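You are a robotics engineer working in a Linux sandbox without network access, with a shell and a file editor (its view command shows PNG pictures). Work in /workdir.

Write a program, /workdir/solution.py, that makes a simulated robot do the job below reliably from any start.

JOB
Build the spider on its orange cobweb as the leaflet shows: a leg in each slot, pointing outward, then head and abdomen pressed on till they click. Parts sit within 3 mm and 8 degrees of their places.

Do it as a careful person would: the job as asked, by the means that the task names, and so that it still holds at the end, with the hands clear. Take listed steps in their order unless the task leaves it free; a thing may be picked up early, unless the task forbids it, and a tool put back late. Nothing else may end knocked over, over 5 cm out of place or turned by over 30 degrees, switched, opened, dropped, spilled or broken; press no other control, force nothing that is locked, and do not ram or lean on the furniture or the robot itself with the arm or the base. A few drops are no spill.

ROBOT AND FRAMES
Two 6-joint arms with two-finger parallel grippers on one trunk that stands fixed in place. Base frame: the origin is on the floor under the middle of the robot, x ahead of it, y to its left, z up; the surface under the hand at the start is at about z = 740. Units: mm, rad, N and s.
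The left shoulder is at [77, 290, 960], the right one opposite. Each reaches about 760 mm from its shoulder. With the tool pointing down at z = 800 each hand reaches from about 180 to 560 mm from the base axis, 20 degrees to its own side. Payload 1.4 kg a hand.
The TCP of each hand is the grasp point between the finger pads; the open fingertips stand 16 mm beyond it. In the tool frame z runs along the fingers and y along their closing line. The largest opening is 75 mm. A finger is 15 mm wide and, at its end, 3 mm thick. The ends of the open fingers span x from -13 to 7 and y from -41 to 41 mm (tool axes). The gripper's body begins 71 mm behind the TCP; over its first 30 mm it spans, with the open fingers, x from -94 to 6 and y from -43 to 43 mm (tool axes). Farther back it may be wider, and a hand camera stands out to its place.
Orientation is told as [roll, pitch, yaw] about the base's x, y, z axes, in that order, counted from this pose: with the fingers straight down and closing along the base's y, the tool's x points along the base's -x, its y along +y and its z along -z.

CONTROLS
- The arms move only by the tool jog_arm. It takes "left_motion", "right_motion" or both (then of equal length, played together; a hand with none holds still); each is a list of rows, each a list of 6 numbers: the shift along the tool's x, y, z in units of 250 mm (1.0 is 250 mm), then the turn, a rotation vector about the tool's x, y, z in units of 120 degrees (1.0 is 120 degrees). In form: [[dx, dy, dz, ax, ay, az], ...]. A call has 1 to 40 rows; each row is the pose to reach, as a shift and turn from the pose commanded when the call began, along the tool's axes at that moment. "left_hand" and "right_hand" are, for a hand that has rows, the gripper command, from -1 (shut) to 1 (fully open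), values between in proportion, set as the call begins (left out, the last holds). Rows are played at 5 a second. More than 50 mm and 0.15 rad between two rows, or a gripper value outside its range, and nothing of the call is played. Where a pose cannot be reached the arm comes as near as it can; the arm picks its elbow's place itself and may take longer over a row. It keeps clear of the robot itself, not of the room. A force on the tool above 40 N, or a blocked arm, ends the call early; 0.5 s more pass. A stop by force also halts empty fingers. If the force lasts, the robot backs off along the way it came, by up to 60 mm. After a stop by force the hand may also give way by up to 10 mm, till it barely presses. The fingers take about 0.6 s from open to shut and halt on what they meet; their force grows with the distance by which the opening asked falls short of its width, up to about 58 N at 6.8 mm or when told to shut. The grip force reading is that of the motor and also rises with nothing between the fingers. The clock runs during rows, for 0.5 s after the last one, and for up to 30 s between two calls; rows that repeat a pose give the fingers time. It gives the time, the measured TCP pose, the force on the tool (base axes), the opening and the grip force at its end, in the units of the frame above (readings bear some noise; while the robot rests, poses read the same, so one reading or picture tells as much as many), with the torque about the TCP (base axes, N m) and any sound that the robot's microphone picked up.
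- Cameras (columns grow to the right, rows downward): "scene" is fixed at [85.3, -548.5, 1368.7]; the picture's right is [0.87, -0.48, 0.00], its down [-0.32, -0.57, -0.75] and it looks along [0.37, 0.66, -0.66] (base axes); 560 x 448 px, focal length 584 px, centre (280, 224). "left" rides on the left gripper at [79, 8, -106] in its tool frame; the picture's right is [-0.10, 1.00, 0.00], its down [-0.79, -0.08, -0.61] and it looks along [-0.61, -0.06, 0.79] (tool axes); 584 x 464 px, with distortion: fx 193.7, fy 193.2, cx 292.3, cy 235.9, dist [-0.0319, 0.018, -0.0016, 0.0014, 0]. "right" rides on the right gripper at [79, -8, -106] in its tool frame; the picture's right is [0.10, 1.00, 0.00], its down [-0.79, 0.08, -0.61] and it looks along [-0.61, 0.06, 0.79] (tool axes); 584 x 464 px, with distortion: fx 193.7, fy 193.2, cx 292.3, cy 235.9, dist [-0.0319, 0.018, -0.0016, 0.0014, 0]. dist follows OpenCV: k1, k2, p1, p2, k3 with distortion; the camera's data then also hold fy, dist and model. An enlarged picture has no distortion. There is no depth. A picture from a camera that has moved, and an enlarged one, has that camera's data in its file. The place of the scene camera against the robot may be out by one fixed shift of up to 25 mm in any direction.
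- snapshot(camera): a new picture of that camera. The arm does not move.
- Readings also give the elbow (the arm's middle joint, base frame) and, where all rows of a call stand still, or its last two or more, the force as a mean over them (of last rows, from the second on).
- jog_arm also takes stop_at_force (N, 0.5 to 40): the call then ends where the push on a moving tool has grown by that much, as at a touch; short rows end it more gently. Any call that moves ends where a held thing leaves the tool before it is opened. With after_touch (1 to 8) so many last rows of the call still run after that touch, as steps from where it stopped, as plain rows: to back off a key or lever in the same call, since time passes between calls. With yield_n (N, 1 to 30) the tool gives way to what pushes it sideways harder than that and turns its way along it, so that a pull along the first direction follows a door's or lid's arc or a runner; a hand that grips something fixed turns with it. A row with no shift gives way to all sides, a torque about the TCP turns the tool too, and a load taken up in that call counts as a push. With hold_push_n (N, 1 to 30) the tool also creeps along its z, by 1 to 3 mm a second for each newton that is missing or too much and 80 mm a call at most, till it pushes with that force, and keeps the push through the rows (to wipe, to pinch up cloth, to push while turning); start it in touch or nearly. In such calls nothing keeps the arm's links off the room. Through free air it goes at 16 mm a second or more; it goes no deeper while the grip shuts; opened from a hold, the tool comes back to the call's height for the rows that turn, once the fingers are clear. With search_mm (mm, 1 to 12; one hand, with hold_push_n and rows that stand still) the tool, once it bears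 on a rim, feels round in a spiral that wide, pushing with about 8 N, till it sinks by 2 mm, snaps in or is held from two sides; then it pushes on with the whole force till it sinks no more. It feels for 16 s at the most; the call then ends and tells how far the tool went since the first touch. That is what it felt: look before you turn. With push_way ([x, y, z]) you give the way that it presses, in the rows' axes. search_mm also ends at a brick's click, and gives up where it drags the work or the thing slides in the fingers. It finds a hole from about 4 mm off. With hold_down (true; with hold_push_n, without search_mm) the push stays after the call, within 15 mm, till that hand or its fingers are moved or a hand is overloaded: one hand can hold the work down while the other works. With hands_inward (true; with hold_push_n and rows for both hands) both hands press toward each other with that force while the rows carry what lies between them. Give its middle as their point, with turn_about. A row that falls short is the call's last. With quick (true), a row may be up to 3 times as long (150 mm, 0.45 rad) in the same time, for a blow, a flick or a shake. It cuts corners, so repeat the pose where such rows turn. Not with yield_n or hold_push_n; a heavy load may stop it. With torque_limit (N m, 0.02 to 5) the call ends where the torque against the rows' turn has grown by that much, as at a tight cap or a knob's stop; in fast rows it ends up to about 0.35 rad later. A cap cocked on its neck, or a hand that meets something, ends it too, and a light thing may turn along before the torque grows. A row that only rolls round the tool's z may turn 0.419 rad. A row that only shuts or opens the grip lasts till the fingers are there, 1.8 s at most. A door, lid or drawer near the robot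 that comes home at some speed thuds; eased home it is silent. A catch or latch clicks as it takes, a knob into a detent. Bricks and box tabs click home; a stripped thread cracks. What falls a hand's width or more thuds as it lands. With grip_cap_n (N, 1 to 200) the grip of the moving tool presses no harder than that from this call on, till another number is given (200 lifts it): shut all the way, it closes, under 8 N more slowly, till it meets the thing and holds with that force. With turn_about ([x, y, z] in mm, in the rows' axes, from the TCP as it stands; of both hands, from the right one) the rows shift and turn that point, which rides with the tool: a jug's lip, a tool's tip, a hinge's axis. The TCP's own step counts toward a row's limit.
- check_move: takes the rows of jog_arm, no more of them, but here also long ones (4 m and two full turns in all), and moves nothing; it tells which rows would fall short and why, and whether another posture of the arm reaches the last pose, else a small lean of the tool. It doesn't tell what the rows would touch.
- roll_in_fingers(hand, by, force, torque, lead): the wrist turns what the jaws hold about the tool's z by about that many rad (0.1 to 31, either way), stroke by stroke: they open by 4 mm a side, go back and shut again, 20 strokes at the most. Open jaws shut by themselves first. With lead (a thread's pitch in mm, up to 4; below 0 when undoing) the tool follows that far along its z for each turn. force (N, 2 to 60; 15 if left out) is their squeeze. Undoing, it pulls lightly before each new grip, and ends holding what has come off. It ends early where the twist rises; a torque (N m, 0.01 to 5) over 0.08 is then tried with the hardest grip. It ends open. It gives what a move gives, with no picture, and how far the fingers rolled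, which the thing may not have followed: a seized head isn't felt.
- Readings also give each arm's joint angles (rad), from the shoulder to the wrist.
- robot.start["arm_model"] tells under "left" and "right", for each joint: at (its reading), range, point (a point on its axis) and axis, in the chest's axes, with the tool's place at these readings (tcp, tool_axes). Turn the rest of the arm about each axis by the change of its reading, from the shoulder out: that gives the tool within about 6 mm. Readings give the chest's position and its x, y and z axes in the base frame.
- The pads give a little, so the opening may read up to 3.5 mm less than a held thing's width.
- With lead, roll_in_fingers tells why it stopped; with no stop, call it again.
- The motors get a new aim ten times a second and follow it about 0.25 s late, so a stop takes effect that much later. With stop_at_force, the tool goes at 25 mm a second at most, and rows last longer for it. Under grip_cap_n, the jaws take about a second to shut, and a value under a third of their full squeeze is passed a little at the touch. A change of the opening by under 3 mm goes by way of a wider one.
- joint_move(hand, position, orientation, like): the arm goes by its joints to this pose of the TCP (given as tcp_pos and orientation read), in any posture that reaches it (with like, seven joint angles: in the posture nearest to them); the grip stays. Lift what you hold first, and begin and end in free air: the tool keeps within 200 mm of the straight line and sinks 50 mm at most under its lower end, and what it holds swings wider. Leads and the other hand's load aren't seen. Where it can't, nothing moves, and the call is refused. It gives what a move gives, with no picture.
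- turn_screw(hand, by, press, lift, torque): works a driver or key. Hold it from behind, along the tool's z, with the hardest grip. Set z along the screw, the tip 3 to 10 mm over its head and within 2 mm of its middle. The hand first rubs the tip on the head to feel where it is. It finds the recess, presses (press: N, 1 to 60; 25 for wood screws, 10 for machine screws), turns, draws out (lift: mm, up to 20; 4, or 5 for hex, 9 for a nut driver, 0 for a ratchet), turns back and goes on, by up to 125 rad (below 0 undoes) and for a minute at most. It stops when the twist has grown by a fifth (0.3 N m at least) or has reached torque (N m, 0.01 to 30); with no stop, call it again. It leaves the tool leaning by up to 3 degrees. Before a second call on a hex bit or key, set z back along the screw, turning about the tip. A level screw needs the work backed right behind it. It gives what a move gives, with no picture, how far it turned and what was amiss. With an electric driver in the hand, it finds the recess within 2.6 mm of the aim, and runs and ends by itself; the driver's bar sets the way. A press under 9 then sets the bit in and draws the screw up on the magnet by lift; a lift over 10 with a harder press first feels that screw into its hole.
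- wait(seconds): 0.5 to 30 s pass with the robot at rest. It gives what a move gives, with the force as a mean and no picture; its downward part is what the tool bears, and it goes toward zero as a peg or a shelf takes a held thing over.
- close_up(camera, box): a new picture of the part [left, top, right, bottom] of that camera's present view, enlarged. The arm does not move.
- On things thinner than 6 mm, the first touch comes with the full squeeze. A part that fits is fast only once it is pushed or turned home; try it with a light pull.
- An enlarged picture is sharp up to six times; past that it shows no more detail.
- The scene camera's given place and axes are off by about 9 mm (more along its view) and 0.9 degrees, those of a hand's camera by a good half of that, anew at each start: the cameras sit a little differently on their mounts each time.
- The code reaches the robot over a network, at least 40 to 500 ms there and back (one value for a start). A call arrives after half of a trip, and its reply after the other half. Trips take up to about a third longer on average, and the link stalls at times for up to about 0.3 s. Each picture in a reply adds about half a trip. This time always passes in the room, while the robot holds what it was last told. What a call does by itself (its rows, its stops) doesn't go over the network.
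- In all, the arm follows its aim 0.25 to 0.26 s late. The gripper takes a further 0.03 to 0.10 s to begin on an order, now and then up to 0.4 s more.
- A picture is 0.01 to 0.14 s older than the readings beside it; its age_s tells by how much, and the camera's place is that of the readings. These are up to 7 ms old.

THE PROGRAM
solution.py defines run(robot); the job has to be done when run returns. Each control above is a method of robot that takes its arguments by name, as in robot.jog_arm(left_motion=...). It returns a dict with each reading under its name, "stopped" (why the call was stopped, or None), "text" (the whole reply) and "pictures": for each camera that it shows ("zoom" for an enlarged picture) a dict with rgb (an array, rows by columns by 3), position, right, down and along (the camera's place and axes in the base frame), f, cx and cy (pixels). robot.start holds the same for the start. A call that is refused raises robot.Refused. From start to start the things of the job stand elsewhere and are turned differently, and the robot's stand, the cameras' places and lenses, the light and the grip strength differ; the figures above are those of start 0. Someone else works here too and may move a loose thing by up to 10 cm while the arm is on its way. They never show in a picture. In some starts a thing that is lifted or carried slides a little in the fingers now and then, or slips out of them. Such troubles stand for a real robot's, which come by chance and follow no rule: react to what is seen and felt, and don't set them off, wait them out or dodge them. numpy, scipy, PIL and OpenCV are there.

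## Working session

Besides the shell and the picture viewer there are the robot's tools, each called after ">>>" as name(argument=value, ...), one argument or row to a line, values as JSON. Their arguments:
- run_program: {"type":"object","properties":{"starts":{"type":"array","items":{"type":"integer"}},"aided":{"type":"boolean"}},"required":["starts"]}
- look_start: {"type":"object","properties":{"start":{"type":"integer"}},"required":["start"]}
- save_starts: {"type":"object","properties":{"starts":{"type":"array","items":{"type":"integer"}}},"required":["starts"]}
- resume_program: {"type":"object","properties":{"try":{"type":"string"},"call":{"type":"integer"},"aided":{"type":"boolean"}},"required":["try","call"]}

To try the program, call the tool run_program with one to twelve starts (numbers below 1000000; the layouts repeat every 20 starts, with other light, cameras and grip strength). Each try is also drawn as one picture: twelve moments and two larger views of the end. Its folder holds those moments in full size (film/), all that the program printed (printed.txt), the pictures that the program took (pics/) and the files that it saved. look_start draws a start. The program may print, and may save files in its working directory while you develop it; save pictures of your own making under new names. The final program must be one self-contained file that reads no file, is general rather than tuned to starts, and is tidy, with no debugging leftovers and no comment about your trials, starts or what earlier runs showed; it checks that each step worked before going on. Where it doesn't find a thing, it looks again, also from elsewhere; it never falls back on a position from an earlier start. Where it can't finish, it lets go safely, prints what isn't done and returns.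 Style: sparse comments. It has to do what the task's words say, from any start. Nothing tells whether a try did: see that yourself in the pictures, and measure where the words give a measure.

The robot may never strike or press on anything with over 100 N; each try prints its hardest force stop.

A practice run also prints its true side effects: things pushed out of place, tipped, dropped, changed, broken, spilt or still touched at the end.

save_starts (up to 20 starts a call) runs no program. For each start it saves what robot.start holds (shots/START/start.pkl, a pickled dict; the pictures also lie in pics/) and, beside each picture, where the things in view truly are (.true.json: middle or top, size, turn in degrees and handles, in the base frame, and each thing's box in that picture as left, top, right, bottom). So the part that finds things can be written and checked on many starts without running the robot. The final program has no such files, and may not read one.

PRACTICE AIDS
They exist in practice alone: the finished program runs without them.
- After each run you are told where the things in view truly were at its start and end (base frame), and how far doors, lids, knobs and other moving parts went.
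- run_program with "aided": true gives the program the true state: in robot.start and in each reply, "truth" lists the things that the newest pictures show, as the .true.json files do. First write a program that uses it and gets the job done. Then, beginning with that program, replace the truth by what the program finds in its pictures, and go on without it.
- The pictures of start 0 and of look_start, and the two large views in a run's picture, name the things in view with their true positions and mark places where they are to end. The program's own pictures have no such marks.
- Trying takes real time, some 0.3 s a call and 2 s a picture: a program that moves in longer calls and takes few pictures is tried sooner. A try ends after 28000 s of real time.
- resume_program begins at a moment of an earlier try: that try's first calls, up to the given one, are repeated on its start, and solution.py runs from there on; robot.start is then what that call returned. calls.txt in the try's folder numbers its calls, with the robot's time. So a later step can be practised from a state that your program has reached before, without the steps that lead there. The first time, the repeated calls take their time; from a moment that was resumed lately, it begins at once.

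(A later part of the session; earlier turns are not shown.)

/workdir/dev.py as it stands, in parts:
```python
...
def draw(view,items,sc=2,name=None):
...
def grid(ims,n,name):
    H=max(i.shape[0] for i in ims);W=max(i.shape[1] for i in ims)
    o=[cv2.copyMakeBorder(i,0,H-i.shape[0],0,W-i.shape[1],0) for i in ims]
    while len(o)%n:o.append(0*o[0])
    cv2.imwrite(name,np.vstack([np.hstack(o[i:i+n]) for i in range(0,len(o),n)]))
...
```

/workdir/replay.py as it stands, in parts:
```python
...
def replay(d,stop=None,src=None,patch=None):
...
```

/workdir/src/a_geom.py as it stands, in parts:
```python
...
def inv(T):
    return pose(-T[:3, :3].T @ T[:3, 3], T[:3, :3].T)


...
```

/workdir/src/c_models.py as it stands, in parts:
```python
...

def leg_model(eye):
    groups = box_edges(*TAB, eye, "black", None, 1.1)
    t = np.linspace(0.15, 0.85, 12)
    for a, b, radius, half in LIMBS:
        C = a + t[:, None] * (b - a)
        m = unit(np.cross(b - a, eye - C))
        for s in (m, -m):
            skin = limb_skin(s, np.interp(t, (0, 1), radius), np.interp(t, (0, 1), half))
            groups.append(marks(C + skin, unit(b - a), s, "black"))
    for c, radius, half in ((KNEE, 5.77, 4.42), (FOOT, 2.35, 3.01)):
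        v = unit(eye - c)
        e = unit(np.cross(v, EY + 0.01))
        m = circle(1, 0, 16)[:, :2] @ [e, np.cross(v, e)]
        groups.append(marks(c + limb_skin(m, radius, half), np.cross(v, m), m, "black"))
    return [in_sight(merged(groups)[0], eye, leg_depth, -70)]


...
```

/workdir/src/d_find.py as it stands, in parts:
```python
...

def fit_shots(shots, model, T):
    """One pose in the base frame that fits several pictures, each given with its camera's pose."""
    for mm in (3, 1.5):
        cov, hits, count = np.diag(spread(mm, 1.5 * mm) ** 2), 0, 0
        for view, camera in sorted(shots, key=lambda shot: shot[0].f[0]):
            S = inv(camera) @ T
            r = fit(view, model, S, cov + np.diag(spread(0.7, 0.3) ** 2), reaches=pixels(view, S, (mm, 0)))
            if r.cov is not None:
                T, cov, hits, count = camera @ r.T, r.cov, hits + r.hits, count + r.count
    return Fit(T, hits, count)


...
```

>>> run_program(
  starts=[1,2,4,5],
)

```text
start 1: the program ran to its end; ended at 1077 s after 498 calls; force stops 0; side effects: none; picture: runs/022_start1/film.png
truly, at the start (base frame, mm): cobweb stand middle [449.0, -23.0, 760.0], turned -85.0 degrees; spider leg middle [388.0, 154.0, 772.0], turned 90.0 degrees; spider leg middle [430.0, 154.0, 772.0], turned 90.0 degrees; spider leg middle [472.0, 154.0, 772.0], turned 90.0 degrees; spider leg middle [514.0, 154.0, 772.0], turned 90.0 degrees; spider leg middle [388.0, -190.0, 772.0], turned -90.0 degrees; spider leg middle [430.0, -190.0, 772.0], turned -90.0 degrees; spider leg middle [472.0, -190.0, 772.0], turned -90.0 degrees; spider leg middle [514.0, -190.0, 772.0], turned -90.0 degrees; spider head middle [603.0, 5.0, 753.0], turned 117.0 degrees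; spider abdomen middle [282.0, -8.0, 761.0], turned 138.0 degrees; ribcage middle [321.0, -358.0, 765.0], turned -98.0 degrees; backbone middle [401.0, -338.0, 758.0], turned -70.0 degrees; leg bone middle [514.0, -331.0, 767.0], turned 180.0 degrees; grinning skull middle [402.0, -428.0, 773.0], turned -105.0 degrees; leg bone middle [514.0, -369.0, 767.0], turned 180.0 degrees
truly, at the end (base frame, mm): cobweb stand middle [450.0, -22.0, 760.0], turned -85.0 degrees; spider leg middle [486.0, 20.0, 776.0], turned 49.0 degrees; spider leg middle [411.0, -61.0, 776.0], turned -134.0 degrees; spider leg middle [437.0, -76.0, 776.0], turned -103.0 degrees; spider leg middle [459.0, 32.0, 776.0], turned 80.0 degrees; spider leg middle [405.0, 10.0, 776.0], turned 144.0 degrees; spider leg middle [428.0, 29.0, 776.0], turned 113.0 degrees; spider leg middle [467.0, -74.0, 776.0], turned -72.0 degrees; spider leg middle [493.0, -56.0, 776.0], turned -39.0 degrees; spider head middle [450.0, -22.0, 785.0], turned -84.0 degrees; spider abdomen middle [516.0, -16.0, 777.0], turned -85.0 degrees; ribcage middle [321.0, -358.0, 765.0], turned -98.0 degrees; pelvis middle [316.0, -458.0, 753.0], turned -80.0 degrees; grinning skull middle [402.0, -428.0, 773.0], turned -105.0 degrees; backbone middle [401.0, -338.0, 758.0], turned -70.0 degrees; leg bone middle [514.0, -369.0, 767.0], turned 180.0 degrees
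let fall leg
Setback: injected
Setback: the left hand cannot make out the leg
let fall leg
Setback: injected
Setback: the right hand cannot make out the leg
Setback: the web is not where it was
Setback: the web is not where it was
[]
calls 498 pics 170 cpu 132

start 2: the program ran to its end; ended at 672 s after 343 calls; force stops 0; side effects: none; picture: runs/022_start2/film.png
truly, at the start (base frame, mm): cobweb stand middle [380.0, -22.0, 760.0], turned -92.0 degrees; spider leg middle [338.0, 154.0, 772.0], turned 90.0 degrees; spider leg middle [380.0, 154.0, 772.0], turned 90.0 degrees; spider leg middle [422.0, 154.0, 772.0], turned 90.0 degrees; spider leg middle [464.0, 154.0, 772.0], turned 90.0 degrees; spider leg middle [338.0, -190.0, 772.0], turned -90.0 degrees; spider leg middle [380.0, -190.0, 772.0], turned -90.0 degrees; spider leg middle [422.0, -190.0, 772.0], turned -90.0 degrees; spider leg middle [464.0, -190.0, 772.0], turned -90.0 degrees; spider head middle [217.0, -222.0, 753.0], turned 11.0 degrees; spider abdomen middle [552.0, -10.0, 761.0], turned 122.0 degrees; backbone middle [351.0, -338.0, 758.0], turned -70.0 degrees; ribcage middle [271.0, -358.0, 765.0], turned -98.0 degrees; leg bone middle [464.0, -331.0, 767.0], turned 180.0 degrees; leg bone middle [464.0, -369.0, 767.0], turned 180.0 degrees; grinning skull middle [352.0, -428.0, 773.0], turned -105.0 degrees
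truly, at the end (base frame, mm): cobweb stand middle [380.0, -22.0, 760.0], turned -91.0 degrees; spider leg middle [394.0, 31.0, 776.0], turned 75.0 degrees; spider leg middle [420.0, 15.0, 776.0], turned 43.0 degrees; spider leg middle [362.0, -74.0, 776.0], turned -109.0 degrees; spider leg middle [337.0, -57.0, 776.0], turned -141.0 degrees; spider leg middle [339.0, 14.0, 776.0], turned 139.0 degrees; spider leg middle [364.0, 30.0, 776.0], turned 107.0 degrees; spider leg middle [418.0, -61.0, 776.0], turned -46.0 degrees; spider leg middle [392.0, -76.0, 776.0], turned -77.0 degrees; spider head middle [380.0, -22.0, 786.0], turned -91.0 degrees; spider abdomen middle [447.0, -24.0, 777.0], turned -92.0 degrees; ribcage middle [271.0, -358.0, 765.0], turned -98.0 degrees; grinning skull middle [352.0, -428.0, 773.0], turned -105.0 degrees; pelvis middle [266.0, -458.0, 753.0], turned -80.0 degrees; backbone middle [351.0, -338.0, 758.0], turned -70.0 degrees; leg bone middle [464.0, -369.0, 767.0], turned 180.0 degrees
let fall leg
Setback: injected
let fall leg
Setback: injected
[]
calls 343 pics 116 cpu 90

start 4: the program ran to its end; ended at 1135 s after 444 calls; force stops 0; side effects: sp leg1 is still touched; picture: runs/022_start4/film.png
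truly, at the start (base frame, mm): cobweb stand middle [519.0, -22.0, 760.0], turned -86.0 degrees; spider leg middle [438.0, 154.0, 772.0], turned 90.0 degrees; spider leg middle [480.0, 154.0, 772.0], turned 90.0 degrees; spider leg middle [522.0, 154.0, 772.0], turned 90.0 degrees; spider leg middle [564.0, 154.0, 772.0], turned 90.0 degrees; spider leg middle [438.0, -190.0, 772.0], turned -90.0 degrees; spider leg middle [480.0, -190.0, 772.0], turned -90.0 degrees; spider leg middle [522.0, -190.0, 772.0], turned -90.0 degrees; spider leg middle [564.0, -190.0, 772.0], turned -90.0 degrees; spider head middle [373.0, 24.0, 753.0], turned -95.0 degrees; spider abdomen middle [352.0, -88.0, 761.0], turned -47.0 degrees; pelvis middle [366.0, -458.0, 753.0], turned -80.0 degrees; ribcage middle [371.0, -358.0, 765.0], turned -98.0 degrees; grinning skull middle [452.0, -428.0, 773.0], turned -105.0 degrees; backbone middle [451.0, -338.0, 758.0], turned -70.0 degrees; graveyard plinth middle [501.0, -593.0, 771.0], turned -90.0 degrees
truly, at the end (base frame, mm): cobweb stand middle [464.0, -3.0, 760.0], turned -85.0 degrees; spider leg middle [426.0, -41.0, 776.0], turned -135.0 degrees; spider leg middle [228.0, 408.0, 935.0], turned -73.0 degrees; spider leg middle [501.0, 38.0, 776.0], turned 48.0 degrees; spider leg middle [473.0, 51.0, 776.0], turned 81.0 degrees; spider leg middle [420.0, 29.0, 776.0], turned 144.0 degrees; spider leg middle [443.0, 48.0, 776.0], turned 112.0 degrees; spider leg middle [522.0, -190.0, 772.0], turned -90.0 degrees; spider leg middle [564.0, -190.0, 772.0], turned -90.0 degrees; spider head middle [349.0, 143.0, 754.0], turned -95.0 degrees; spider abdomen middle [357.0, -203.0, 761.0], turned -46.0 degrees; ribcage middle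 [371.0, -358.0, 765.0], turned -98.0 degrees; pelvis middle [366.0, -458.0, 753.0], turned -80.0 degrees; grinning skull middle [452.0, -428.0, 773.0], turned -105.0 degrees; backbone middle [451.0, -338.0, 758.0], turned -70.0 degrees; leg bone middle [564.0, -369.0, 767.0], turned 180.0 degrees
let fall leg
Setback: injected
let fall leg
Setback: injected
Setback: the right hand cannot make out the leg
Setback: the right hand cannot make out the leg
Setback: the right hand cannot make out the leg
Setback: the right hand cannot make out the leg
Setback: the right hand cannot make out the leg
Setback: the right hand cannot make out the leg
Setback: the right hand cannot make out the leg
Setback: the right hand cannot make out the leg
Setback: the right hand cannot make out the leg
Setback: the right hand cannot make out the leg
Setback: the right hand cannot make out the leg
Setback: the right hand cannot make out the leg
Setback: the right hand cannot make out the leg
Setback: the left arm fell short: out of reach
Setback: the left arm fell short: out of reach
Setback: the left arm fell short: out of reach
['3 of the legs', 'head', 'abdomen']
calls 444 pics 138 cpu 105

start 5: the program ran to its end; ended at 1501 s after 728 calls; force stops 0; side effects: sp leg2 on the floor; picture: runs/022_start5/film.png
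truly, at the start (base frame, mm): cobweb stand middle [423.0, 80.0, 760.0], turned 87.0 degrees; spider leg middle [388.0, 254.0, 772.0], turned 90.0 degrees; spider leg middle [430.0, 254.0, 772.0], turned 90.0 degrees; spider leg middle [472.0, 254.0, 772.0], turned 90.0 degrees; spider leg middle [514.0, 254.0, 772.0], turned 90.0 degrees; spider leg middle [388.0, -90.0, 772.0], turned -90.0 degrees; spider leg middle [430.0, -90.0, 772.0], turned -90.0 degrees; spider leg middle [472.0, -90.0, 772.0], turned -90.0 degrees; spider leg middle [514.0, -90.0, 772.0], turned -90.0 degrees; spider head middle [293.0, 250.0, 753.0], turned -29.0 degrees; spider abdomen middle [301.0, -103.0, 761.0], turned -32.0 degrees; ribcage middle [321.0, -258.0, 765.0], turned -98.0 degrees; backbone middle [401.0, -238.0, 758.0], turned -70.0 degrees; leg bone middle [514.0, -231.0, 767.0], turned 180.0 degrees; grinning skull middle [402.0, -328.0, 773.0], turned -105.0 degrees; leg bone middle [514.0, -269.0, 767.0], turned 180.0 degrees
truly, at the end (base frame, mm): cobweb stand middle [219.0, 1.0, 760.0], turned 76.0 degrees; spider leg middle [172.0, -27.0, 776.0], turned -150.0 degrees; spider leg middle [269.0, 25.0, 776.0], turned 25.0 degrees; spider leg middle [223.0, -54.0, 776.0], turned -86.0 degrees; spider leg middle [249.0, 48.0, 776.0], turned 58.0 degrees; spider leg middle [194.0, -47.0, 776.0], turned -118.0 degrees; spider leg middle [252.0, -43.0, 776.0], turned -54.0 degrees; spider leg middle [190.0, 47.0, 776.0], turned 123.0 degrees; spider head middle [293.0, 250.0, 753.0], turned -29.0 degrees; spider abdomen middle [301.0, -103.0, 761.0], turned -32.0 degrees; pelvis middle [316.0, -358.0, 753.0], turned -80.0 degrees; ribcage middle [321.0, -258.0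, 765.0], turned -98.0 degrees; grinning skull middle [402.0, -328.0, 773.0], turned -105.0 degrees; backbone middle [401.0, -238.0, 758.0], turned -70.0 degrees; graveyard plinth middle [451.0, -493.0, 771.0], turned -90.0 degrees; arm bone middle [515.0, -345.0, 768.0], turned 180.0 degrees
Setback: the grip on the web reads 0 mm
Setback: the web is not where it was
let fall leg
Setback: injected
Setback: could not find a leg that is missing
let fall leg
Setback: injected
Setback: the left hand met something on its way down
Setback: the leg is not over its seat
Setback: the web is not where it was
Setback: the leg would not go in
Setback: the leg would not go in
Setback: the leg would not go in
Setback: the leg would not go in
Setback: the left arm fell short: out of reach
Setback: could not find a leg that is missing
Setback: could not find a leg that is missing
['1 of the legs', 'head', 'abdomen']
calls 728 pics 222 cpu 473
```

```bash
cd /workdir; grep -vE "^#[0-9]+ (rack|web|in hand|held|leg shows|aimed|inspect|DOWN)" runs/022_start1/said.txt; echo; grep -vE "^#[0-9]+ (rack|web|in hand|held|leg shows|aimed|inspect|DOWN)" runs/022_start4/said.txt | head -60
```

```text
#24 LEG right -63.0 0 1.00 0
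#32 INTO web 0
#45 LEG right -21.0 1 1.00 0
#53 INTO web 1
#67 LEG left -63.0 2 0.97 5
#75 INTO web 2
#87 LEG right 63.0 3 0.90 20
#95 INTO web 3
#107 LEG left 21.0 4 1.00 0
#115 INTO web 4
#127 LEG left -21.0 5 0.59 15
#135 INTO web 5
#147 LEG right 21.0 6 1.00 0
#155 INTO web 6
#160 LET FALL leg (458.3 -60.3 22.9 y-73.3 t0.2)
#162 TROUBLE injected
#162 DROPPED leg
#185 FOUND (510.9 -103.1 6.6 y-72.6 t87.5)
#185 STRAY right any 0.98 3.7196049740018986 [0. 0. 0.]
#188 stray 0.81 114 [-0.38  0.22 -1.37 -0.01 -0.21  0.5 ]
#189 reached [-0.85 -0.54 -0.54 -0.   -0.19  0.11] 2.1
#192 ASIDE stray (269.6 -157.6 5.3 y20.0 t90.0) False
#196 set down (269.8 -156.7 4.1 y20.3 t89.6) 7.8 7.8
#199 STRAY right right 0.92 10.383630290840129 [0. 0. 0.]
#202 stray 0.84 119 [-0.07 -0.27 -1.36  2.86 -0.65  0.6 ]
#203 reached [-0.62  0.1  -0.75 -0.13 -0.28 -0.02] 2.4
#214 taker sees 0.35 [ 4.34 -1.1  -7.8  -5.2  -0.92 -0.65]
#214 TROUBLE the left hand cannot make out the leg
#223 taker sees 0.54 [ 3.6   0.07 -4.14 -3.85 -0.52  0.51]
#229 INTO web 6
#244 MORE 8.057357503500725 10.2
#244 along 9.373816386365434
#260 LEG right 63.0 7 1.00 0
#268 INTO web 7
#269 LET FALL leg (486.6 -107.6 92.7 y-64.0 t0.5)
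#271 TROUBLE injected
#271 DROPPED leg
#293 FOUND (518.1 -133.0 4.8 y-94.4 t91.0)
#293 STRAY right any 0.86 3.016136253878522 [0. 0. 0.]
#296 stray 0.85 115 [ 1.48 -0.02  1.01  0.47 -0.04 -0.54]
#297 reached [-0.96 -1.46 -0.69  0.26  0.18  0.05] 2.5
#300 ASIDE stray (269.6 -98.1 5.3 y-20.0 t90.0) False
#304 set down (269.5 -99.3 4.4 y-20.0 t90.1) 8.1 7.5
#307 STRAY left left 0.86 0.13794662300290833 [0. 0. 0.]
#311 stray 0.92 130 [ 0.76  2.06  4.45 -1.45 -0.55 -0.35]
#312 reached [-0.96 -1.04  0.54  0.02 -0.41 -0.21] 1.0
#323 taker sees 0.18 [  9.3   11.58 -15.04   3.01   9.9    6.42]
#323 TROUBLE the right hand cannot make out the leg
#332 taker sees 0.50 [ 2.97  3.14 -8.08  0.36  4.87 -0.23]
#338 INTO web 7
#347 MORE 2.8241497538126623 8.1
#379 FOUND (459.3 16.8 36.0 y77.8 t0.4)
#399 FOUND (463.3 -90.2 36.1 y-74.2 t0.4)
#399 CARRY head right (614.7 -4.5 0.0 y113.5 t0.0) (601.1 -127.9 0.0 y133.5 t0.0) 40
#402 head 0.89 97 [-3.17 14.59 -1.14 -0.21 -1.17  2.84]
#409 set down (602.9 -126.4 -6.0 y133.6 t0.3) 8.0 45.6
#413 head 0.88 96 [-3.96  3.76 -1.4   0.11 -0.64  0.49]
#413 PART head right 0.36 30
#416 head 0.88 115 [ 0.32 -1.58 -1.47  0.09  0.49 -2.78]
#429 MORE 1.0782848139436965 11.1
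#430 PRESS 18 [-1.91 -1.49 -2.86 -0.95  0.69 -0.03] [-4.  -4.2 17.4] True
#434 CHECK 0.78 [0.23 0.46 1.34 0.19 0.29 0.48]
#434 PART abdomen left 0.56 25
#438 abdomen 0.71 113 [-2.23 16.48 -2.19  1.16 -0.2   0.28]
#451 MORE 6.467459927009486 12.9
#453 TROUBLE the web is not where it was
#463 TROUBLE the web is not where it was
#467 ASIDE abdomen (301.0 127.2 0.0 y-21.9 t0.0) False
#471 set down (299.4 126.4 -1.9 y-21.7 t0.3) 6.1 48.3
#474 PART abdomen right 0.92 15
#478 abdomen 0.76 121 [ 0.47  3.4   0.54  1.16 -0.06 -0.64]
#497 CHECK 0.90 [-0.3   0.74 -2.51 -0.29  0.33 -0.24]

#24 CARRY head left (375.7 23.4 0.0 y-96.0 t0.0) (348.1 138.0 0.0 y-96.0 t0.0) 0
#27 head 0.76 130 [ 4.06 -3.78  0.19  0.25 -0.24 -0.15]
#34 set down (347.6 139.3 -0.2 y-95.8 t0.3) 8.8 45.7
#38 head 0.73 123 [-0.81  0.64 -0.97  0.04  0.13  0.03]
#38 CARRY abdomen right (351.4 -86.8 0.0 y-47.2 t0.0) (348.0 -207.1 0.0 y-47.2 t0.0) 0
#42 abdomen 0.80 143 [-0.35 -6.83 -2.47 -0.31  0.17 -0.21]
#50 set down (349.0 -206.4 -2.2 y-47.1 t0.1) 7.0 48.4
#54 abdomen 0.88 157 [-0.42  0.93 -2.62 -0.24  0.36  0.26]
#54 CARRY web right (516.9 -27.2 0.0 y-86.6 t0.0) (456.9 -7.2 0.0 y-86.6 t0.0) 16
#62 set down (456.6 -5.8 -0.5 y-86.6 t0.1) 5.9 32.9
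#66 LEG right -63.0 0 1.00 0
#73 INTO web 0
#86 LEG right -21.0 1 0.97 5
#94 INTO web 1
#106 LEG left -63.0 2 0.95 5
#114 INTO web 2
#126 LEG left -21.0 3 0.97 5
#133 INTO web 3
#138 LET FALL leg (476.8 12.3 20.9 y47.4 t0.3)
#140 TROUBLE injected
#140 DROPPED leg
#162 FOUND (496.7 34.6 35.9 y47.4 t0.2)
#162 LEG left 63.0 4 1.00 0
#170 INTO web 4
#182 LEG left 21.0 5 0.78 10
#190 INTO web 5
#191 LET FALL leg (453.9 -7.6 93.0 y-80.8 t2.1)
#193 TROUBLE injected
#193 DROPPED leg
#214 FOUND (469.6 -82.5 7.8 y96.5 t90.2)
#214 STRAY right any 1.00 0.20205984359469334 [0. 0. 0.]
#217 stray 0.84 118 [-0.46 -0.72 -2.81 -0.17 -0.06 -0.27]
#218 reached [ 0.71  0.23 -0.57 -0.17  0.11 -0.03] 1.6
#221 ASIDE stray (331.5 -72.3 5.3 y-20.0 t90.0) False
#224 set down (331.5 -72.0 3.1 y-19.8 t89.7) 6.8 7.5
#227 STRAY left left 0.68 0.3219802683072637 [0. 0. 0.]
#231 stray 0.94 134 [ 2.58  2.5   4.43 -1.6  -0.38 -0.45]
#232 reached [-2.04 -1.2  -3.57 -0.17 -0.29 -0.09] 7.8
#243 taker sees 0.19 [  3.71   6.88 -19.3    1.86   0.89   2.06]
#243 TROUBLE the right hand cannot make out the leg
#252 taker sees 0.17 [  3.04   7.61 -18.95   3.3   -0.02   3.48]
#252 TROUBLE the right hand cannot make out the leg
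#253 ASIDE stray (332.0 -162.0 5.3 y120.0 t90.0) False
#257 set down (331.8 -163.5 5.4 y119.3 t89.8) 5.3 4.9
#260 STRAY left left 1.00 10.329057610322286 [0. 0. 0.]
#263 stray 0.83 118 [ 0.35  1.71  1.18 -3.52 -0.05 -0.05]
#264 reached [ 0.02 -0.7  -0.14 -0.15 -0.04 -0.42] 0.0
#276 taker sees 0.23 [  3.41   6.83 -20.86   4.88   2.13   2.12]
#276 TROUBLE the right hand cannot make out the leg
#285 taker sees 0.23 [  4.85   8.73 -22.2    6.85  -2.38   2.96]
#285 TROUBLE the right hand cannot make out the leg
#286 ASIDE stray (332.0 -162.0 5.3 y120.0 t90.0) False
#290 set down (333.0 -161.4 9.0 y119.7 t89.4) 5.9 5.6
#293 STRAY left left 1.00 10.693393122823363 [0. 0. 0.]
#296 stray 0.85 121 [-1.18 -1.72 -2.49 -2.94 -0.09 -0.09]
#297 reached [ 0.65 -0.77 -0.96  0.07  0.04 -0.46] 2.1
#309 taker sees 0.20 [  3.95   7.3  -18.75   6.33  -3.01   2.94]
#309 TROUBLE the right hand cannot make out the leg
#318 taker sees 0.22 [  4.55   7.96 -23.25   4.36   2.48   0.92]
#318 TROUBLE the right hand cannot make out the leg
```

```bash
cd /workdir; cat replay.py q2.py mont.py; sed -n 1,40p dev.py; ls runs/022_start4/pics | head; sed -n 1,30p runs/022_start5/said.txt
```

```text
"""replay.py RUN [module]: runs the current solution.py on the logged replies of RUN"""
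import pickle,glob,sys,json,os,numpy as np,cv2
class Done(BaseException): pass
class Replay:
    class Refused(Exception): pass
    def __init__(s,d,stop=None):
        s.start,s.log=pickle.load(open(d+'/log.pkl','rb'));s.k=0;s.stop=stop;s.d=d
        s.files=sorted(f for f in glob.glob(d+'/pics/*.png') if not os.path.basename(f).startswith('000'))
        s.start=dict(s.start,pictures={c:s.pic(d+f'/pics/000_{c}.png') for c in('left','right','scene')});s.n=0
    def pic(s,f):
        P=json.load(open(f[:-4]+'.json'));P['rgb']=cv2.imread(f)[...,::-1].copy();return P
    def __getattr__(s,c):
        def f(**a):
            if s.k>=len(s.log) or s.k==s.stop: raise Done()
            c0,a0,o=s.log[s.k];s.k+=1
            if c0!=c: print('DIVERGED at',s.k,c0,c);raise Done()
            if isinstance(o,str): raise s.Refused(o)
            o=dict(o)
            if o.get('pictures'):
                (key,p),=o['pictures'].items();s.file=s.files[s.n];o['pictures']={key:dict(p,rgb=s.pic(s.file)['rgb'])};s.n+=1
            return o
        return f
def replay(d,stop=None,src=None,patch=None):
    G={'__name__':'sol'};exec(compile(open(src or d+'/solution.py').read(),'sol','exec'),G)
    if patch: patch(G)
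    R=Replay(d,stop);J=[];init=G['Scout'].__init__
    def grab(self,r): J.append(self);init(self,r)
    G['Scout'].__init__=grab
    try: G['run'](R)
    except Done: pass
    return G,J[0],R
def picfile(d,k):
    st,log=pickle.load(open(d+'/log.pkl','rb'));files=sorted(f for f in glob.glob(d+'/pics/*.png') if not os.path.basename(f).startswith('000'))
    return files[sum(c[0] in('snapshot','close_up') for c in log[:k])-1]
if __name__=='__main__':
    if sys.argv[1]=='pic': print(*[picfile(sys.argv[2],int(k)) for k in sys.argv[3:]])
    else: replay(sys.argv[1],src='solution.py',patch=lambda G:G.update(ECHO=True))
import pickle,sys,numpy as np
np.set_printoptions(precision=2,suppress=True,linewidth=200)
st,log=pickle.load(open(sys.argv[1]+'/log.pkl','rb'))
for k in range(int(sys.argv[2]),int(sys.argv[3])+1):
    c,a,o=log[k-1]
    if isinstance(o,str): print(k,c,o);continue
    if c!='jog_arm': print(k,c,a.get('camera'));continue
    h='left' if 'left_motion' in a else 'right'
    ex=[l[:110] for l in o['text'].split('\n') if l.strip() and not l.startswith(('left_','right_','chest','time_s','left joints','right joints'))]
    print(k,h[0],len(a[h+'_motion']),'t%.0f'%o['time_s'],(np.array(a[h+'_motion'][-1])*[250,250,250,120,120,120]).round(0),'p',np.array(o[h+'_tcp_pos']),'f',np.array(o[h+'_contact_force']),'w',o[h+'_width'],*(['q',np.array(o[h+'_joint angles'])] if len(sys.argv)>4 else []),*ex)
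import sys,cv2,numpy as np
out=sys.argv[1]; n=int(sys.argv[2]); fs=sys.argv[3:]
import os
sc=float(os.environ.get('SC',1))
ims=[cv2.imread(f) for f in fs]
H=max(i.shape[0] for i in ims);W=max(i.shape[1] for i in ims)
o=[]
for f,i in zip(fs,ims):
    c=np.zeros((H,W,3),np.uint8);c[:i.shape[0],:i.shape[1]]=i
    if sc!=1:c=cv2.resize(c,None,fx=sc,fy=sc,interpolation=cv2.INTER_AREA if sc<1 else cv2.INTER_CUBIC)
    cv2.putText(c,os.path.basename(f)[:-4],(3,14),0,0.5,(0,255,255),1);o.append(c)
while len(o)%n:o.append(0*o[0])
cv2.imwrite(out,np.vstack([np.hstack(o[i:i+n]) for i in range(0,len(o),n)]))
import json,cv2,numpy as np
np.set_printoptions(precision=2,suppress=True,linewidth=160)
def load(path):
    path=path[:-4] if path.endswith('.png') else path
    P=json.load(open(path+'.json'))
    for k in('position','right','down','along','dist'):
        if k in P: P[k]=np.array(P[k],float)
    P['rgb']=cv2.imread(path+'.png')[...,::-1].copy(); return P
def KM(P): return np.array([[P['f'],0,P['cx']],[0,P.get('fy',P['f']),P['cy']],[0,0,1]])
def lib(*names):
    import glob
    src=''.join(open(f).read() for f in sorted(glob.glob('/workdir/src/[a-w]_*.py')) if not names or f.split('/')[-1][0] in names)
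    return compile(src,'lib','exec')
def campose(P):
    T=np.eye(4);u,_,v=np.linalg.svd(np.array([P['right'],P['down'],P['along']]).T);T[:3,:3]=u@v;T[:3,3]=P['position'];return T
def draw(view,items,sc=2,name=None):
    im=cv2.resize(np.clip(view.rgb,0,255).astype(np.uint8),None,fx=sc,fy=sc,interpolation=cv2.INTER_CUBIC)[...,::-1].copy()
    for k,(model,T) in enumerate(items):
        col=[(0,255,0),(255,255,0),(0,255,255),(255,0,255)][k%4]
        for g in model(np.linalg.inv(T)[:3,3]):
            for p in (view.project(g[0]@T[:3,:3].T+T[:3,3])+0.5)*sc-0.5:
                if abs(p).max()<5000: cv2.circle(im,tuple(int(round(a*16)) for a in p),12,col,-1,cv2.LINE_AA,4)
    if name: cv2.imwrite(name,im)
    return im
def grid(ims,n,name):
    H=max(i.shape[0] for i in ims);W=max(i.shape[1] for i in ims)
    o=[cv2.copyMakeBorder(i,0,H-i.shape[0],0,W-i.shape[1],0) for i in ims]
    while len(o)%n:o.append(0*o[0])
    cv2.imwrite(name,np.vstack([np.hstack(o[i:i+n]) for i in range(0,len(o),n)]))
def bundle(G,views,Ts,mk,p0,sp,reaches=(8,6,4,3,3),fix=None):
    """joint fit of shape params p and one pose per view; mk(p) gives a model with a fixed set of marks per eye"""
    p=np.array(p0,float);Ts=list(Ts);n=len(p);sp=np.broadcast_to(sp,n)
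    for reach in reaches:
        rows=[];models=[mk(p+0.01*e) for e in np.eye(n)];m0=mk(p)
        for k,(v,T) in enumerate(zip(views,Ts)):
            eye=np.linalg.inv(T)[:3,3]
            X0=np.vstack([g[0] for g in m0(eye)])
            X,uv,nn,R=G['responses'](v,T,m0,reach);d,w=G['peaks'](R,reach)
            from scipy.spatial import cKDTree
            idx=cKDTree(X0).query(X)[1]
000_left.json
000_left.png
000_right.json
000_right.png
000_scene.json
000_scene.png
004_zoom.json
004_zoom.png
005_left.json
005_left.png
#17 rack1 0.83 401 [-3.33 -3.89 -4.88  0.19 -1.22  0.18]
#19 web 0.98 531 [ 3.84  6.89  2.28 -0.16 -0.59  0.05]
#22 rack0 0.84 414 [-6.3   0.17  1.37  0.48 -0.69 -0.25]
#24 web 0.98 544 [-1.91  0.14  2.16  0.19  0.42 -0.27]
#24 web(432.5 73.7 0.0 y85.4 t0.0) rack0(463.8 215.7 0.0 y88.4 t0.0) rack1(456.2 -67.2 0.0 y-91.6 t0.0) head(310.6 256.4 0.0 y-29.3 t0.0) abdomen(305.8 -98.6 0.0 y-34.7 t0.0)
#24 CARRY web left (432.5 73.7 0.0 y85.4 t0.0) (342.5 53.7 0.0 y70.4 t0.0) 0
#27 web 0.96 523 [-0.73 -1.13  0.11  0.17  0.2   0.04]
#29 TROUBLE the grip on the web reads 0 mm
#32 CARRY web left (432.7 73.4 0.0 y85.4 t0.0) (342.7 53.4 0.0 y70.4 t0.0) 0
#35 web 0.08 42 [ -1.51 -24.51  14.91   0.19  -1.74  -3.66]
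#35 TROUBLE the web is not where it was
#39 CARRY web left (529.2 85.0 0.0 y86.0 t0.0) (349.2 55.0 0.0 y71.0 t0.0) 0
#42 web 0.95 507 [-2.77 -0.47 -0.23 -0.03 -0.02 -0.13]
#45 web 0.97 427 [-1.93 -1.75 -0.69  0.    0.03 -0.1 ]
#47 set down (349.8 56.6 -0.6 y71.0 t0.3) 4.3 32.7
#51 web 0.96 499 [ 0.87 -0.37  0.3   0.22  0.17  0.04]
#51 LEG right 21.0 0 0.90 20
#55 rack1 0.77 308 [-0.66 -1.73 -2.78 -0.23 -0.18  0.11]
#55 leg shows 31 1.0
#58 rack1 0.74 240 [-0.64 -0.57 -0.97  0.07 -0.04  0.05]
#58 held [ 0.95  0.    0.36  0.   -0.12  0.  ] 6.9
#59 INTO web 0
#61 web 0.76 422 [ 3.48 -1.05  2.24  0.06 -0.39 -0.2 ]
#61 in hand 0.86 57 [ 0.25  0.03  0.05 -0.    0.   -0.  ] 6.9
#63 web 0.82 370 [ 1.61  1.75  0.72  0.03 -0.23  0.05]
#65 web 0.79 246 [ 0.89  1.1   0.22  0.13 -0.07  0.03]
#66 aimed (0, 0) [-0.07  0.55 14.97  0.04 -0.15 -0.12]
#67 DOWN [-1.3   0.04 -0.85 -0.19  0.25 -0.06] [-0.5 -2.1  5.9] False
#71 web 0.77 301 [ 1.14  0.07  0.81  0.   -0.17 -0.03]
#71 leg shows 31 1.0
```

```bash
cd /workdir; python3 q2.py runs/022_start5 25 36; grep -vE "^#[0-9]+ (rack|in hand|held|leg shows|aimed|inspect)" runs/022_start5/said.txt | awk -F'[# ]' '$2>170' | cut -c1-130 | grep -v "web 0.[789]" | head -120
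```

```text
25 l 14 t74 [-11.  13. -14.  -0.  -0.  70.] p [421.1  86.8 877.6] f [ 5.2 -3.4  0.5] w 50.1
26 l 4 t75 [ 1.  2. 33. -0. -0.  0.] p [421.4  85.3 846.7] f [-0.4  0.5  2.1] w 50.1
27 close_up left
28 l 8 t78 [ 3.  4. 65.  0. -0.  0.] p [423.9  84.5 783.2] f [ 0.2 -0.1  1.8] w 50.1
29 l 4 t80 [0. 0. 0. 0. 0. 0.] p [423.5  84.9 781.9] f [ 1.1 -1.   1.2] w 0.0
30 l 2 t81 [-0.  0. -1. -0.  0. -0.] p [423.7  85.6 782.2] f [ 1.1 -1.6 -1.7] w 0.0
31 l 4 t82 [ 0.  0.  0. -0.  0.  0.] p [423.7  85.5 782.3] f [-0.7 -0.6 -1.6] w 8.2
32 l 11 t85 [ -4.  -5. -96.  -0.  -0.   0.] p [424.2  85.7 875.7] f [ 2.1  0.2 -2.7] w 8.2
33 l 24 t98 [   3.    2.   -6.    0.   -0. -135.] p [427.   85.7 882.6] f [ 2.6 -1.3 -1.3] w 50.1
34 l 4 t100 [-2.  0. 33.  0. -0. -0.] p [427.8  86.2 853.7] f [-1.3 -0.4  2.5] w 50.1
35 close_up left
36 l 5 t103 [  2.  -0. -32.  -0.  -0.  -0.] p [429.1  86.4 881.3] f [-0.1 -0.8 -1. ] w 50.1
#172 DOWN [ 0.2  -0.21 -0.2   0.19 -0.01 -0.01] [-1.6  0.   8.9] False
#176 web 0.61 231 [ 0.9  -0.42  0.66 -0.01  0.32  0.14]
#176 LEG left 21.0 4 1.00 0
#184 INTO web 4
#189 LET FALL leg (375.9 68.0 20.8 y21.6 t0.3)
#191 TROUBLE injected
#191 DROPPED leg
#194 LEG left -63.0 4 0.95 20
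#201 INTO web 4
#205 web 0.69 239 [-0.24  0.61 -1.47  0.05 -0.27  0.04]
#206 TROUBLE the left hand met something on its way down
#207 INTO web 4
#213 web 0.69 195 [ 1.89 -1.28 -1.32  0.18 -0.22  0.11]
#218 DOWN [ 1.39 -2.22 23.7  -0.22  0.11  0.02] [-5.2  1.2  7.5] False
#218 along 19.585202930891796
#220 web 0.69 182 [ 0.98 -2.88  0.29 -0.07 -0.11  0.1 ]
#225 DOWN [ 3.65 -1.67 18.1  -0.42 -0.81  0.18] [-0.9  0.2  6.4] False
#225 along 14.060700556474103
#227 web 0.68 176 [-2.41  2.03  0.3   0.06  0.08  0.12]
#232 DOWN [ 0.8   0.2  14.22  0.1  -0.13  0.35] [0.  0.6 6.2] False
#232 along 10.458379428892385
#234 web 0.68 171 [-5.65  6.43  0.24  0.02  0.2   0.65]
#234 TROUBLE the leg is not over its seat
#235 INTO web 4
#239 web 0.69 247 [ 1.17 -0.02 -0.24  0.04 -0.05  0.22]
#241 web 0.69 179 [-3.12  3.29 -0.31  0.12  0.07  0.4 ]
#244 DOWN [ 0.93 -0.25 11.07 -0.2  -0.39 -0.16] [ 1.9 -2.   7. ] False
#246 web 0.23 61 [-5.35  6.19  0.61  1.28  1.78  0.7 ]
#246 TROUBLE the web is not where it was
#250 ASIDE stray (457.1 120.3 19.6 y-4.7 t32.0) True
#254 set down (452.7 119.9 6.7 y-4.6 t32.9) 6.0 6.8
#257 LEG right 63.0 7 0.86 15
#265 INTO web 7
#268 web 0.63 353 [ 0.14 -0.47  6.93  0.15 -0.53  0.18]
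#270 web 0.61 261 [-1.61 -0.74  2.24  0.49  0.01 -0.17]
#272 web 0.67 212 [-1.84  0.87  1.38  0.24  0.08 -0.06]
#274 DOWN [-0.71 -0.33 -2.23 -0.15  0.35  0.21] [-1.4  0.6  7.1] False
#278 web 0.61 235 [-0.39 -0.2   1.7   0.28 -0.02  0.12]
#297 web 0.69 357 [ 3.58  0.98  2.14  0.16 -0.39 -0.  ]
#298 FOUND (475.4 145.2 4.0 y-11.0 t90.0)
#298 STRAY left right 0.90 10.002137206264695 [0. 0. 0.]
#302 stray 0.83 118 [ 1.23 -1.67  1.14 -0.3  -0.13  0.18]
#303 reached [-0.27  1.43 -0.98 -0.    0.1  -0.11] 2.2
#306 ASIDE stray (515.8 3.1 5.3 y140.0 t90.0) False
#309 set down (515.5 1.9 4.2 y139.9 t90.0) 6.2 5.3
#312 STRAY right right 0.93 10.001125413055973 [0. 0. 0.]
#316 stray 0.93 131 [ 2.82  4.76  0.66  1.18 -0.01 -0.04]
#317 reached [ 1.6   0.43 -0.68 -0.25  0.03 -0.31] 0.8
#328 taker sees 0.64 [ 3.23 -3.57 -2.82 -1.3  -1.7   0.21]
#334 INTO web 4
#338 web 0.68 274 [-1.83  0.33  0.19 -0.03  0.24 -0.08]
#345 DOWN [ 0.81 -2.1  20.25 -0.36 -0.22 -0.05] [-2.1  2.2  6.5] False
#345 along 14.947354028896257
#352 DOWN [ 1.48 -1.22 13.8  -0.1  -0.09  0.14] [ 0.9 -0.5  6.7] False
#352 along 10.452967004588913
#357 DOWN [-0.23 -1.01 11.21 -0.12 -0.13 -0.27] [ 3.  -0.8  6.5] False
#362 DOWN [ 1.28 -1.36 10.6  -0.23 -0.23 -0.31] [-0.7  1.9  7. ] False
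#369 DOWN [-0.01 -0.15 10.55 -0.19 -0.43  0.2 ] [ 4.3 -0.9  8. ] False
#373 DOWN [ 0.38  1.11 10.71 -0.22 -0.17 -0.19] [-3.   2.8  5.1] False
#378 DOWN [ 0.59 -1.34 10.71 -0.31 -0.25 -0.06] [1.5 1.  7.1] False
#383 DOWN [-2.16 -1.39 10.42 -0.45 -0.24 -0.11] [0.8 1.7 7. ] False
#387 DOWN [ 2.45 -2.03 10.64 -0.6  -0.14 -0.14] [ 3.3 -1.1  6. ] False
#388 TROUBLE the leg would not go in
#389 INTO web 4
#393 web 0.69 283 [-0.82 -0.25 -0.42 -0.13 -0.05  0.01]
#400 DOWN [ 0.36 -0.85 11.48  0.02 -0.23  0.14] [-1.2  2.9  7.6] False
#405 DOWN [ 0.14 -0.52 10.95 -0.04 -0.12 -0.21] [-0.5  1.8  6.5] False
#410 DOWN [-1.4  -1.87 10.86 -0.3   0.03  0.14] [-0.4  1.   5.9] False
#417 DOWN [ 1.37 -1.1  10.83 -0.46 -0.36 -0.12] [-0.1  0.   7. ] False
#424 DOWN [ 0.08 -0.78 10.81 -0.14 -0.19  0.24] [-0.6  2.9  6.6] False
#428 DOWN [-0.59  0.18 10.8  -0.32 -0.03  0.07] [1.7 1.4 6.7] False
#432 DOWN [ 0.07 -3.22 10.82 -0.46  0.02 -0.29] [-0.4  1.4  5.6] False
#436 DOWN [-2.34 -1.45 10.83 -0.44 -0.03  0.06] [2.5 1.2 7. ] False
#442 DOWN [ 2.65 -0.75 10.46 -0.21 -0.24 -0.07] [-1.2  0.5  5.1] False
#443 TROUBLE the leg would not go in
#444 INTO web 4
#448 web 0.69 278 [-1.64  0.99 -0.48 -0.11  0.04 -0.17]
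#455 DOWN [ 1.15 -0.86 11.69  0.13 -0.27  0.04] [ 2.1 -0.8  6.9] False
#459 DOWN [-0.12 -0.47 10.74 -0.22 -0.16  0.04] [2.5 0.6 6.1] False
#465 DOWN [-1.7  -0.49 11.02 -0.2   0.06  0.01] [1.2 0.4 8.8] False
#470 DOWN [ 1.3  -0.57 10.99 -0.25 -0.17 -0.31] [ 1.9 -0.1  7.1] False
#477 DOWN [ 0.18 -0.84 11.17 -0.23 -0.09  0.14] [1.6 1.5 7.1] False
#481 DOWN [-0.23  0.33 11.08 -0.15  0.03  0.02] [2.9 0.6 6.2] False
#485 DOWN [ 0.28 -1.34 10.77 -0.06 -0.25 -0.13] [ 2.7 -0.5  7.3] False
#492 DOWN [ 3.47 -1.26 10.48 -0.33 -1.25  0.11] [2.6 2.1 6.8] False
#499 DOWN [ 4.7  -1.35 10.66 -0.26 -0.79 -0.18] [4.  2.2 6.1] False
#500 TROUBLE the leg would not go in
#501 ASIDE stray (363.1 69.6 -0.5 y0.1 t25.0) True
#505 set down (358.9 66.9 -11.7 y0.3 t25.6) 8.9 6.8
#513 web 0.65 396 [-0.21 -1.78  1.4  -0.31  0.44  0.04]
#516 web 0.37 197 [-2.58 -1.87  2.39 -0.07  0.42  0.38]
#523 web 0.66 392 [ 0.54  0.3   0.55  0.2   0.   -0.04]
#526 web 0.37 193 [ 4.17  0.52  3.52  0.16 -0.45 -0.34]
#527 FOUND (370.3 72.1 4.1 y3.8 t89.8)
#527 STRAY right right 0.88 10.220607312409097 [0. 0. 0.]
#530 stray 0.76 109 [-2.49  2.81  0.65  0.55 -0.01  0.4 ]
#531 reached [ 0.99 -1.99 -1.76 -0.1  -0.29 -0.06] 1.4
#542 taker sees 0.38 [ 1.4  -1.36 -6.15 -1.48 -0.87  1.03]
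#548 INTO web 4
#552 web 0.69 274 [-2.16  1.41 -0.43  0.2   0.07 -0.09]
#559 DOWN [ 1.22 -1.14 18.84 -0.28 -0.02 -0.02] [0.1 0.5 6.1] False
#559 along 13.56933741971477
#566 DOWN [ 3.78 -0.64 12.05 -0.27 -0.88  0.25] [-0.2  1.7  5.8] False
#566 along 10.463839609394881
#573 DOWN [ 4.27 -1.17 10.35  0.05 -1.36  0.02] [5.6 1.5 7. ] False
#580 DOWN [ 4.3  -1.02 10.77 -0.11 -0.8   0.28] [5.8 0.4 7.1] False
#587 DOWN [ 3.89 -1.26 10.9  -0.31 -1.14 -0.03] [5.6 6.4 6.1] False
#594 DOWN [ 3.95 -0.13 11.18 -0.23 -1.03  0.  ] [6.8 4.3 5.5] False
#601 DOWN [ 3.56 -1.13 12.24  0.06 -0.9  -0.01] [7.8 5.5 4.2] False
#601 along 10.465372158146579
#608 DOWN [ 3.62 -0.61 11.62 -0.19 -1.22  0.14] [10.8  6.7  3.5] False
#615 DOWN [ 3.97 -0.61 12.4  -0.14 -0.45 -0.06] [9.6 5.4 4.7] False
#615 along 10.458615746073406
#616 TROUBLE the leg would not go in
#617 TROUBLE the left arm fell short: out of reach
#617 INTO web 5
#619 web 0.62 340 [ 0.44 -7.55  0.59 -0.78  0.19  1.09]
#621 web 0.60 241 [ 0.97 -1.82 -1.29 -0.53 -0.07  0.21]
#623 web 0.65 185 [-0.02 -0.53 -0.98 -0.21 -0.25  0.2 ]
#625 DOWN [ 0.19  0.27  4.93  0.19  0.17 -0.29] [-0.2  0.1  5.8] False
```

```bash
cd /workdir; SC=0.7 python3 mont.py pics/a.png 4 $(python3 replay.py pic runs/022_start4 237 239 241 243) $(python3 replay.py pic runs/022_start1 208 210 212 214); python3 q2.py runs/022_start4 233 244
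```

```text
233 l 4 t576 [ 0. -0.  0.  0.  0.  0.] p [ 384.9 -109.3  764.3] f [ 1.7 -2.9 10. ] w 4.9
234 l 2 t578 [ 0.  0.  0. -0. -0.  0.] p [ 384.8 -109.3  764.3] f [ 0.3 -2.  10.2] w 4.9
235 l 7 t580 [  2.   0. -40.  -0.   0.   0.] p [ 385.4 -109.3  794.7] f [ 2.7 -2.  -2.3] w 4.9
236 l 19 t585 [-153.   54. -130.   28.   30.   -4.] p [433.6  50.6 920.1] f [ 4.3 -1.8 -2. ] w 4.9
237 close_up left
238 r 23 t591 [-117.  344.   36.  -50.  -19.    3.] p [361.  -45.5 922.7] f [-2.5 -0.9  1.3] w 39.5
239 close_up right
240 r 4 t594 [-3. 66.  1. -0.  0.  0.] p [355.3  -2.  971.2] f [-3.  -0.7 -1.3] w 39.5
241 close_up right
242 r 3 t596 [  1. -25.  -0.   0.   0.  -0.] p [357.  -15.9 954.4] f [-0.5 -0.4  2.2] w 39.5
243 close_up right
244 r 25 t603 [  38. -226. -313.   50.   19.   -4.] p [ 258.3 -392.2  961.9] f [-0.7  1.3 -0.6] w 39.5
```

View /workdir/pics/a.png

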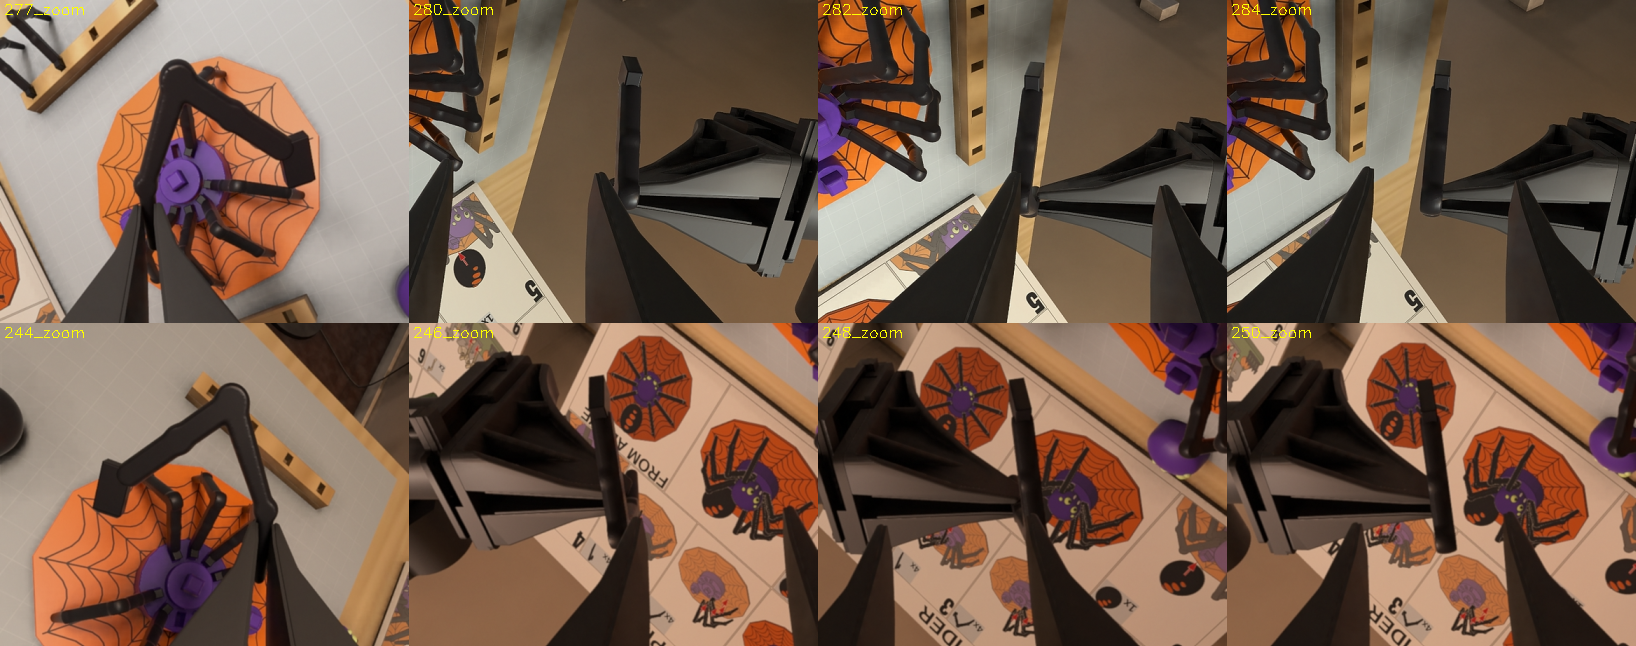

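```bash
cd /workdir; cat > v1.py <<'E'
import sys,numpy as np,cv2
from replay import *
from dev import *
ims=[]
for d,k in [(a,int(b)) for a,b in zip(sys.argv[1::2],sys.argv[2::2])]:
    got={}
    def patch(G):
        f=G['fit_shots']
        def g(shots,model,T):
            r=f(shots,model,T); got['a']=(shots,T,r); return r
        G['fit_shots']=g
    G,J,R=replay(d,stop=k,patch=patch)
    shots,T0,r=got['a'];inv=G['inv']
    print(d,k,r.share,r.hits,r.count,[s for s in G['SAID'] if 'in hand' in s][-1])
    for v,c in shots:
        ims.append(draw(v,[(G['leg_model'],inv(c)@r.T),(G['leg_model'],inv(c)@J.hold.place)],1))
grid(ims,3,'pics/a.png')
E
python3 v1.py runs/022_start4 243 runs/022_start1 214 2>&1 | tail -5
```

```text
let fall leg
Setback: injected
Setback: the left hand cannot make out the leg
calls 214 pics 73 cpu 53
runs/022_start1 214 0.34818344685568736 93.31316375732422 268 #208 in hand 0.79 90 [-0.58  0.56  1.33  0.91 -0.27 -0.26] 5.2
```

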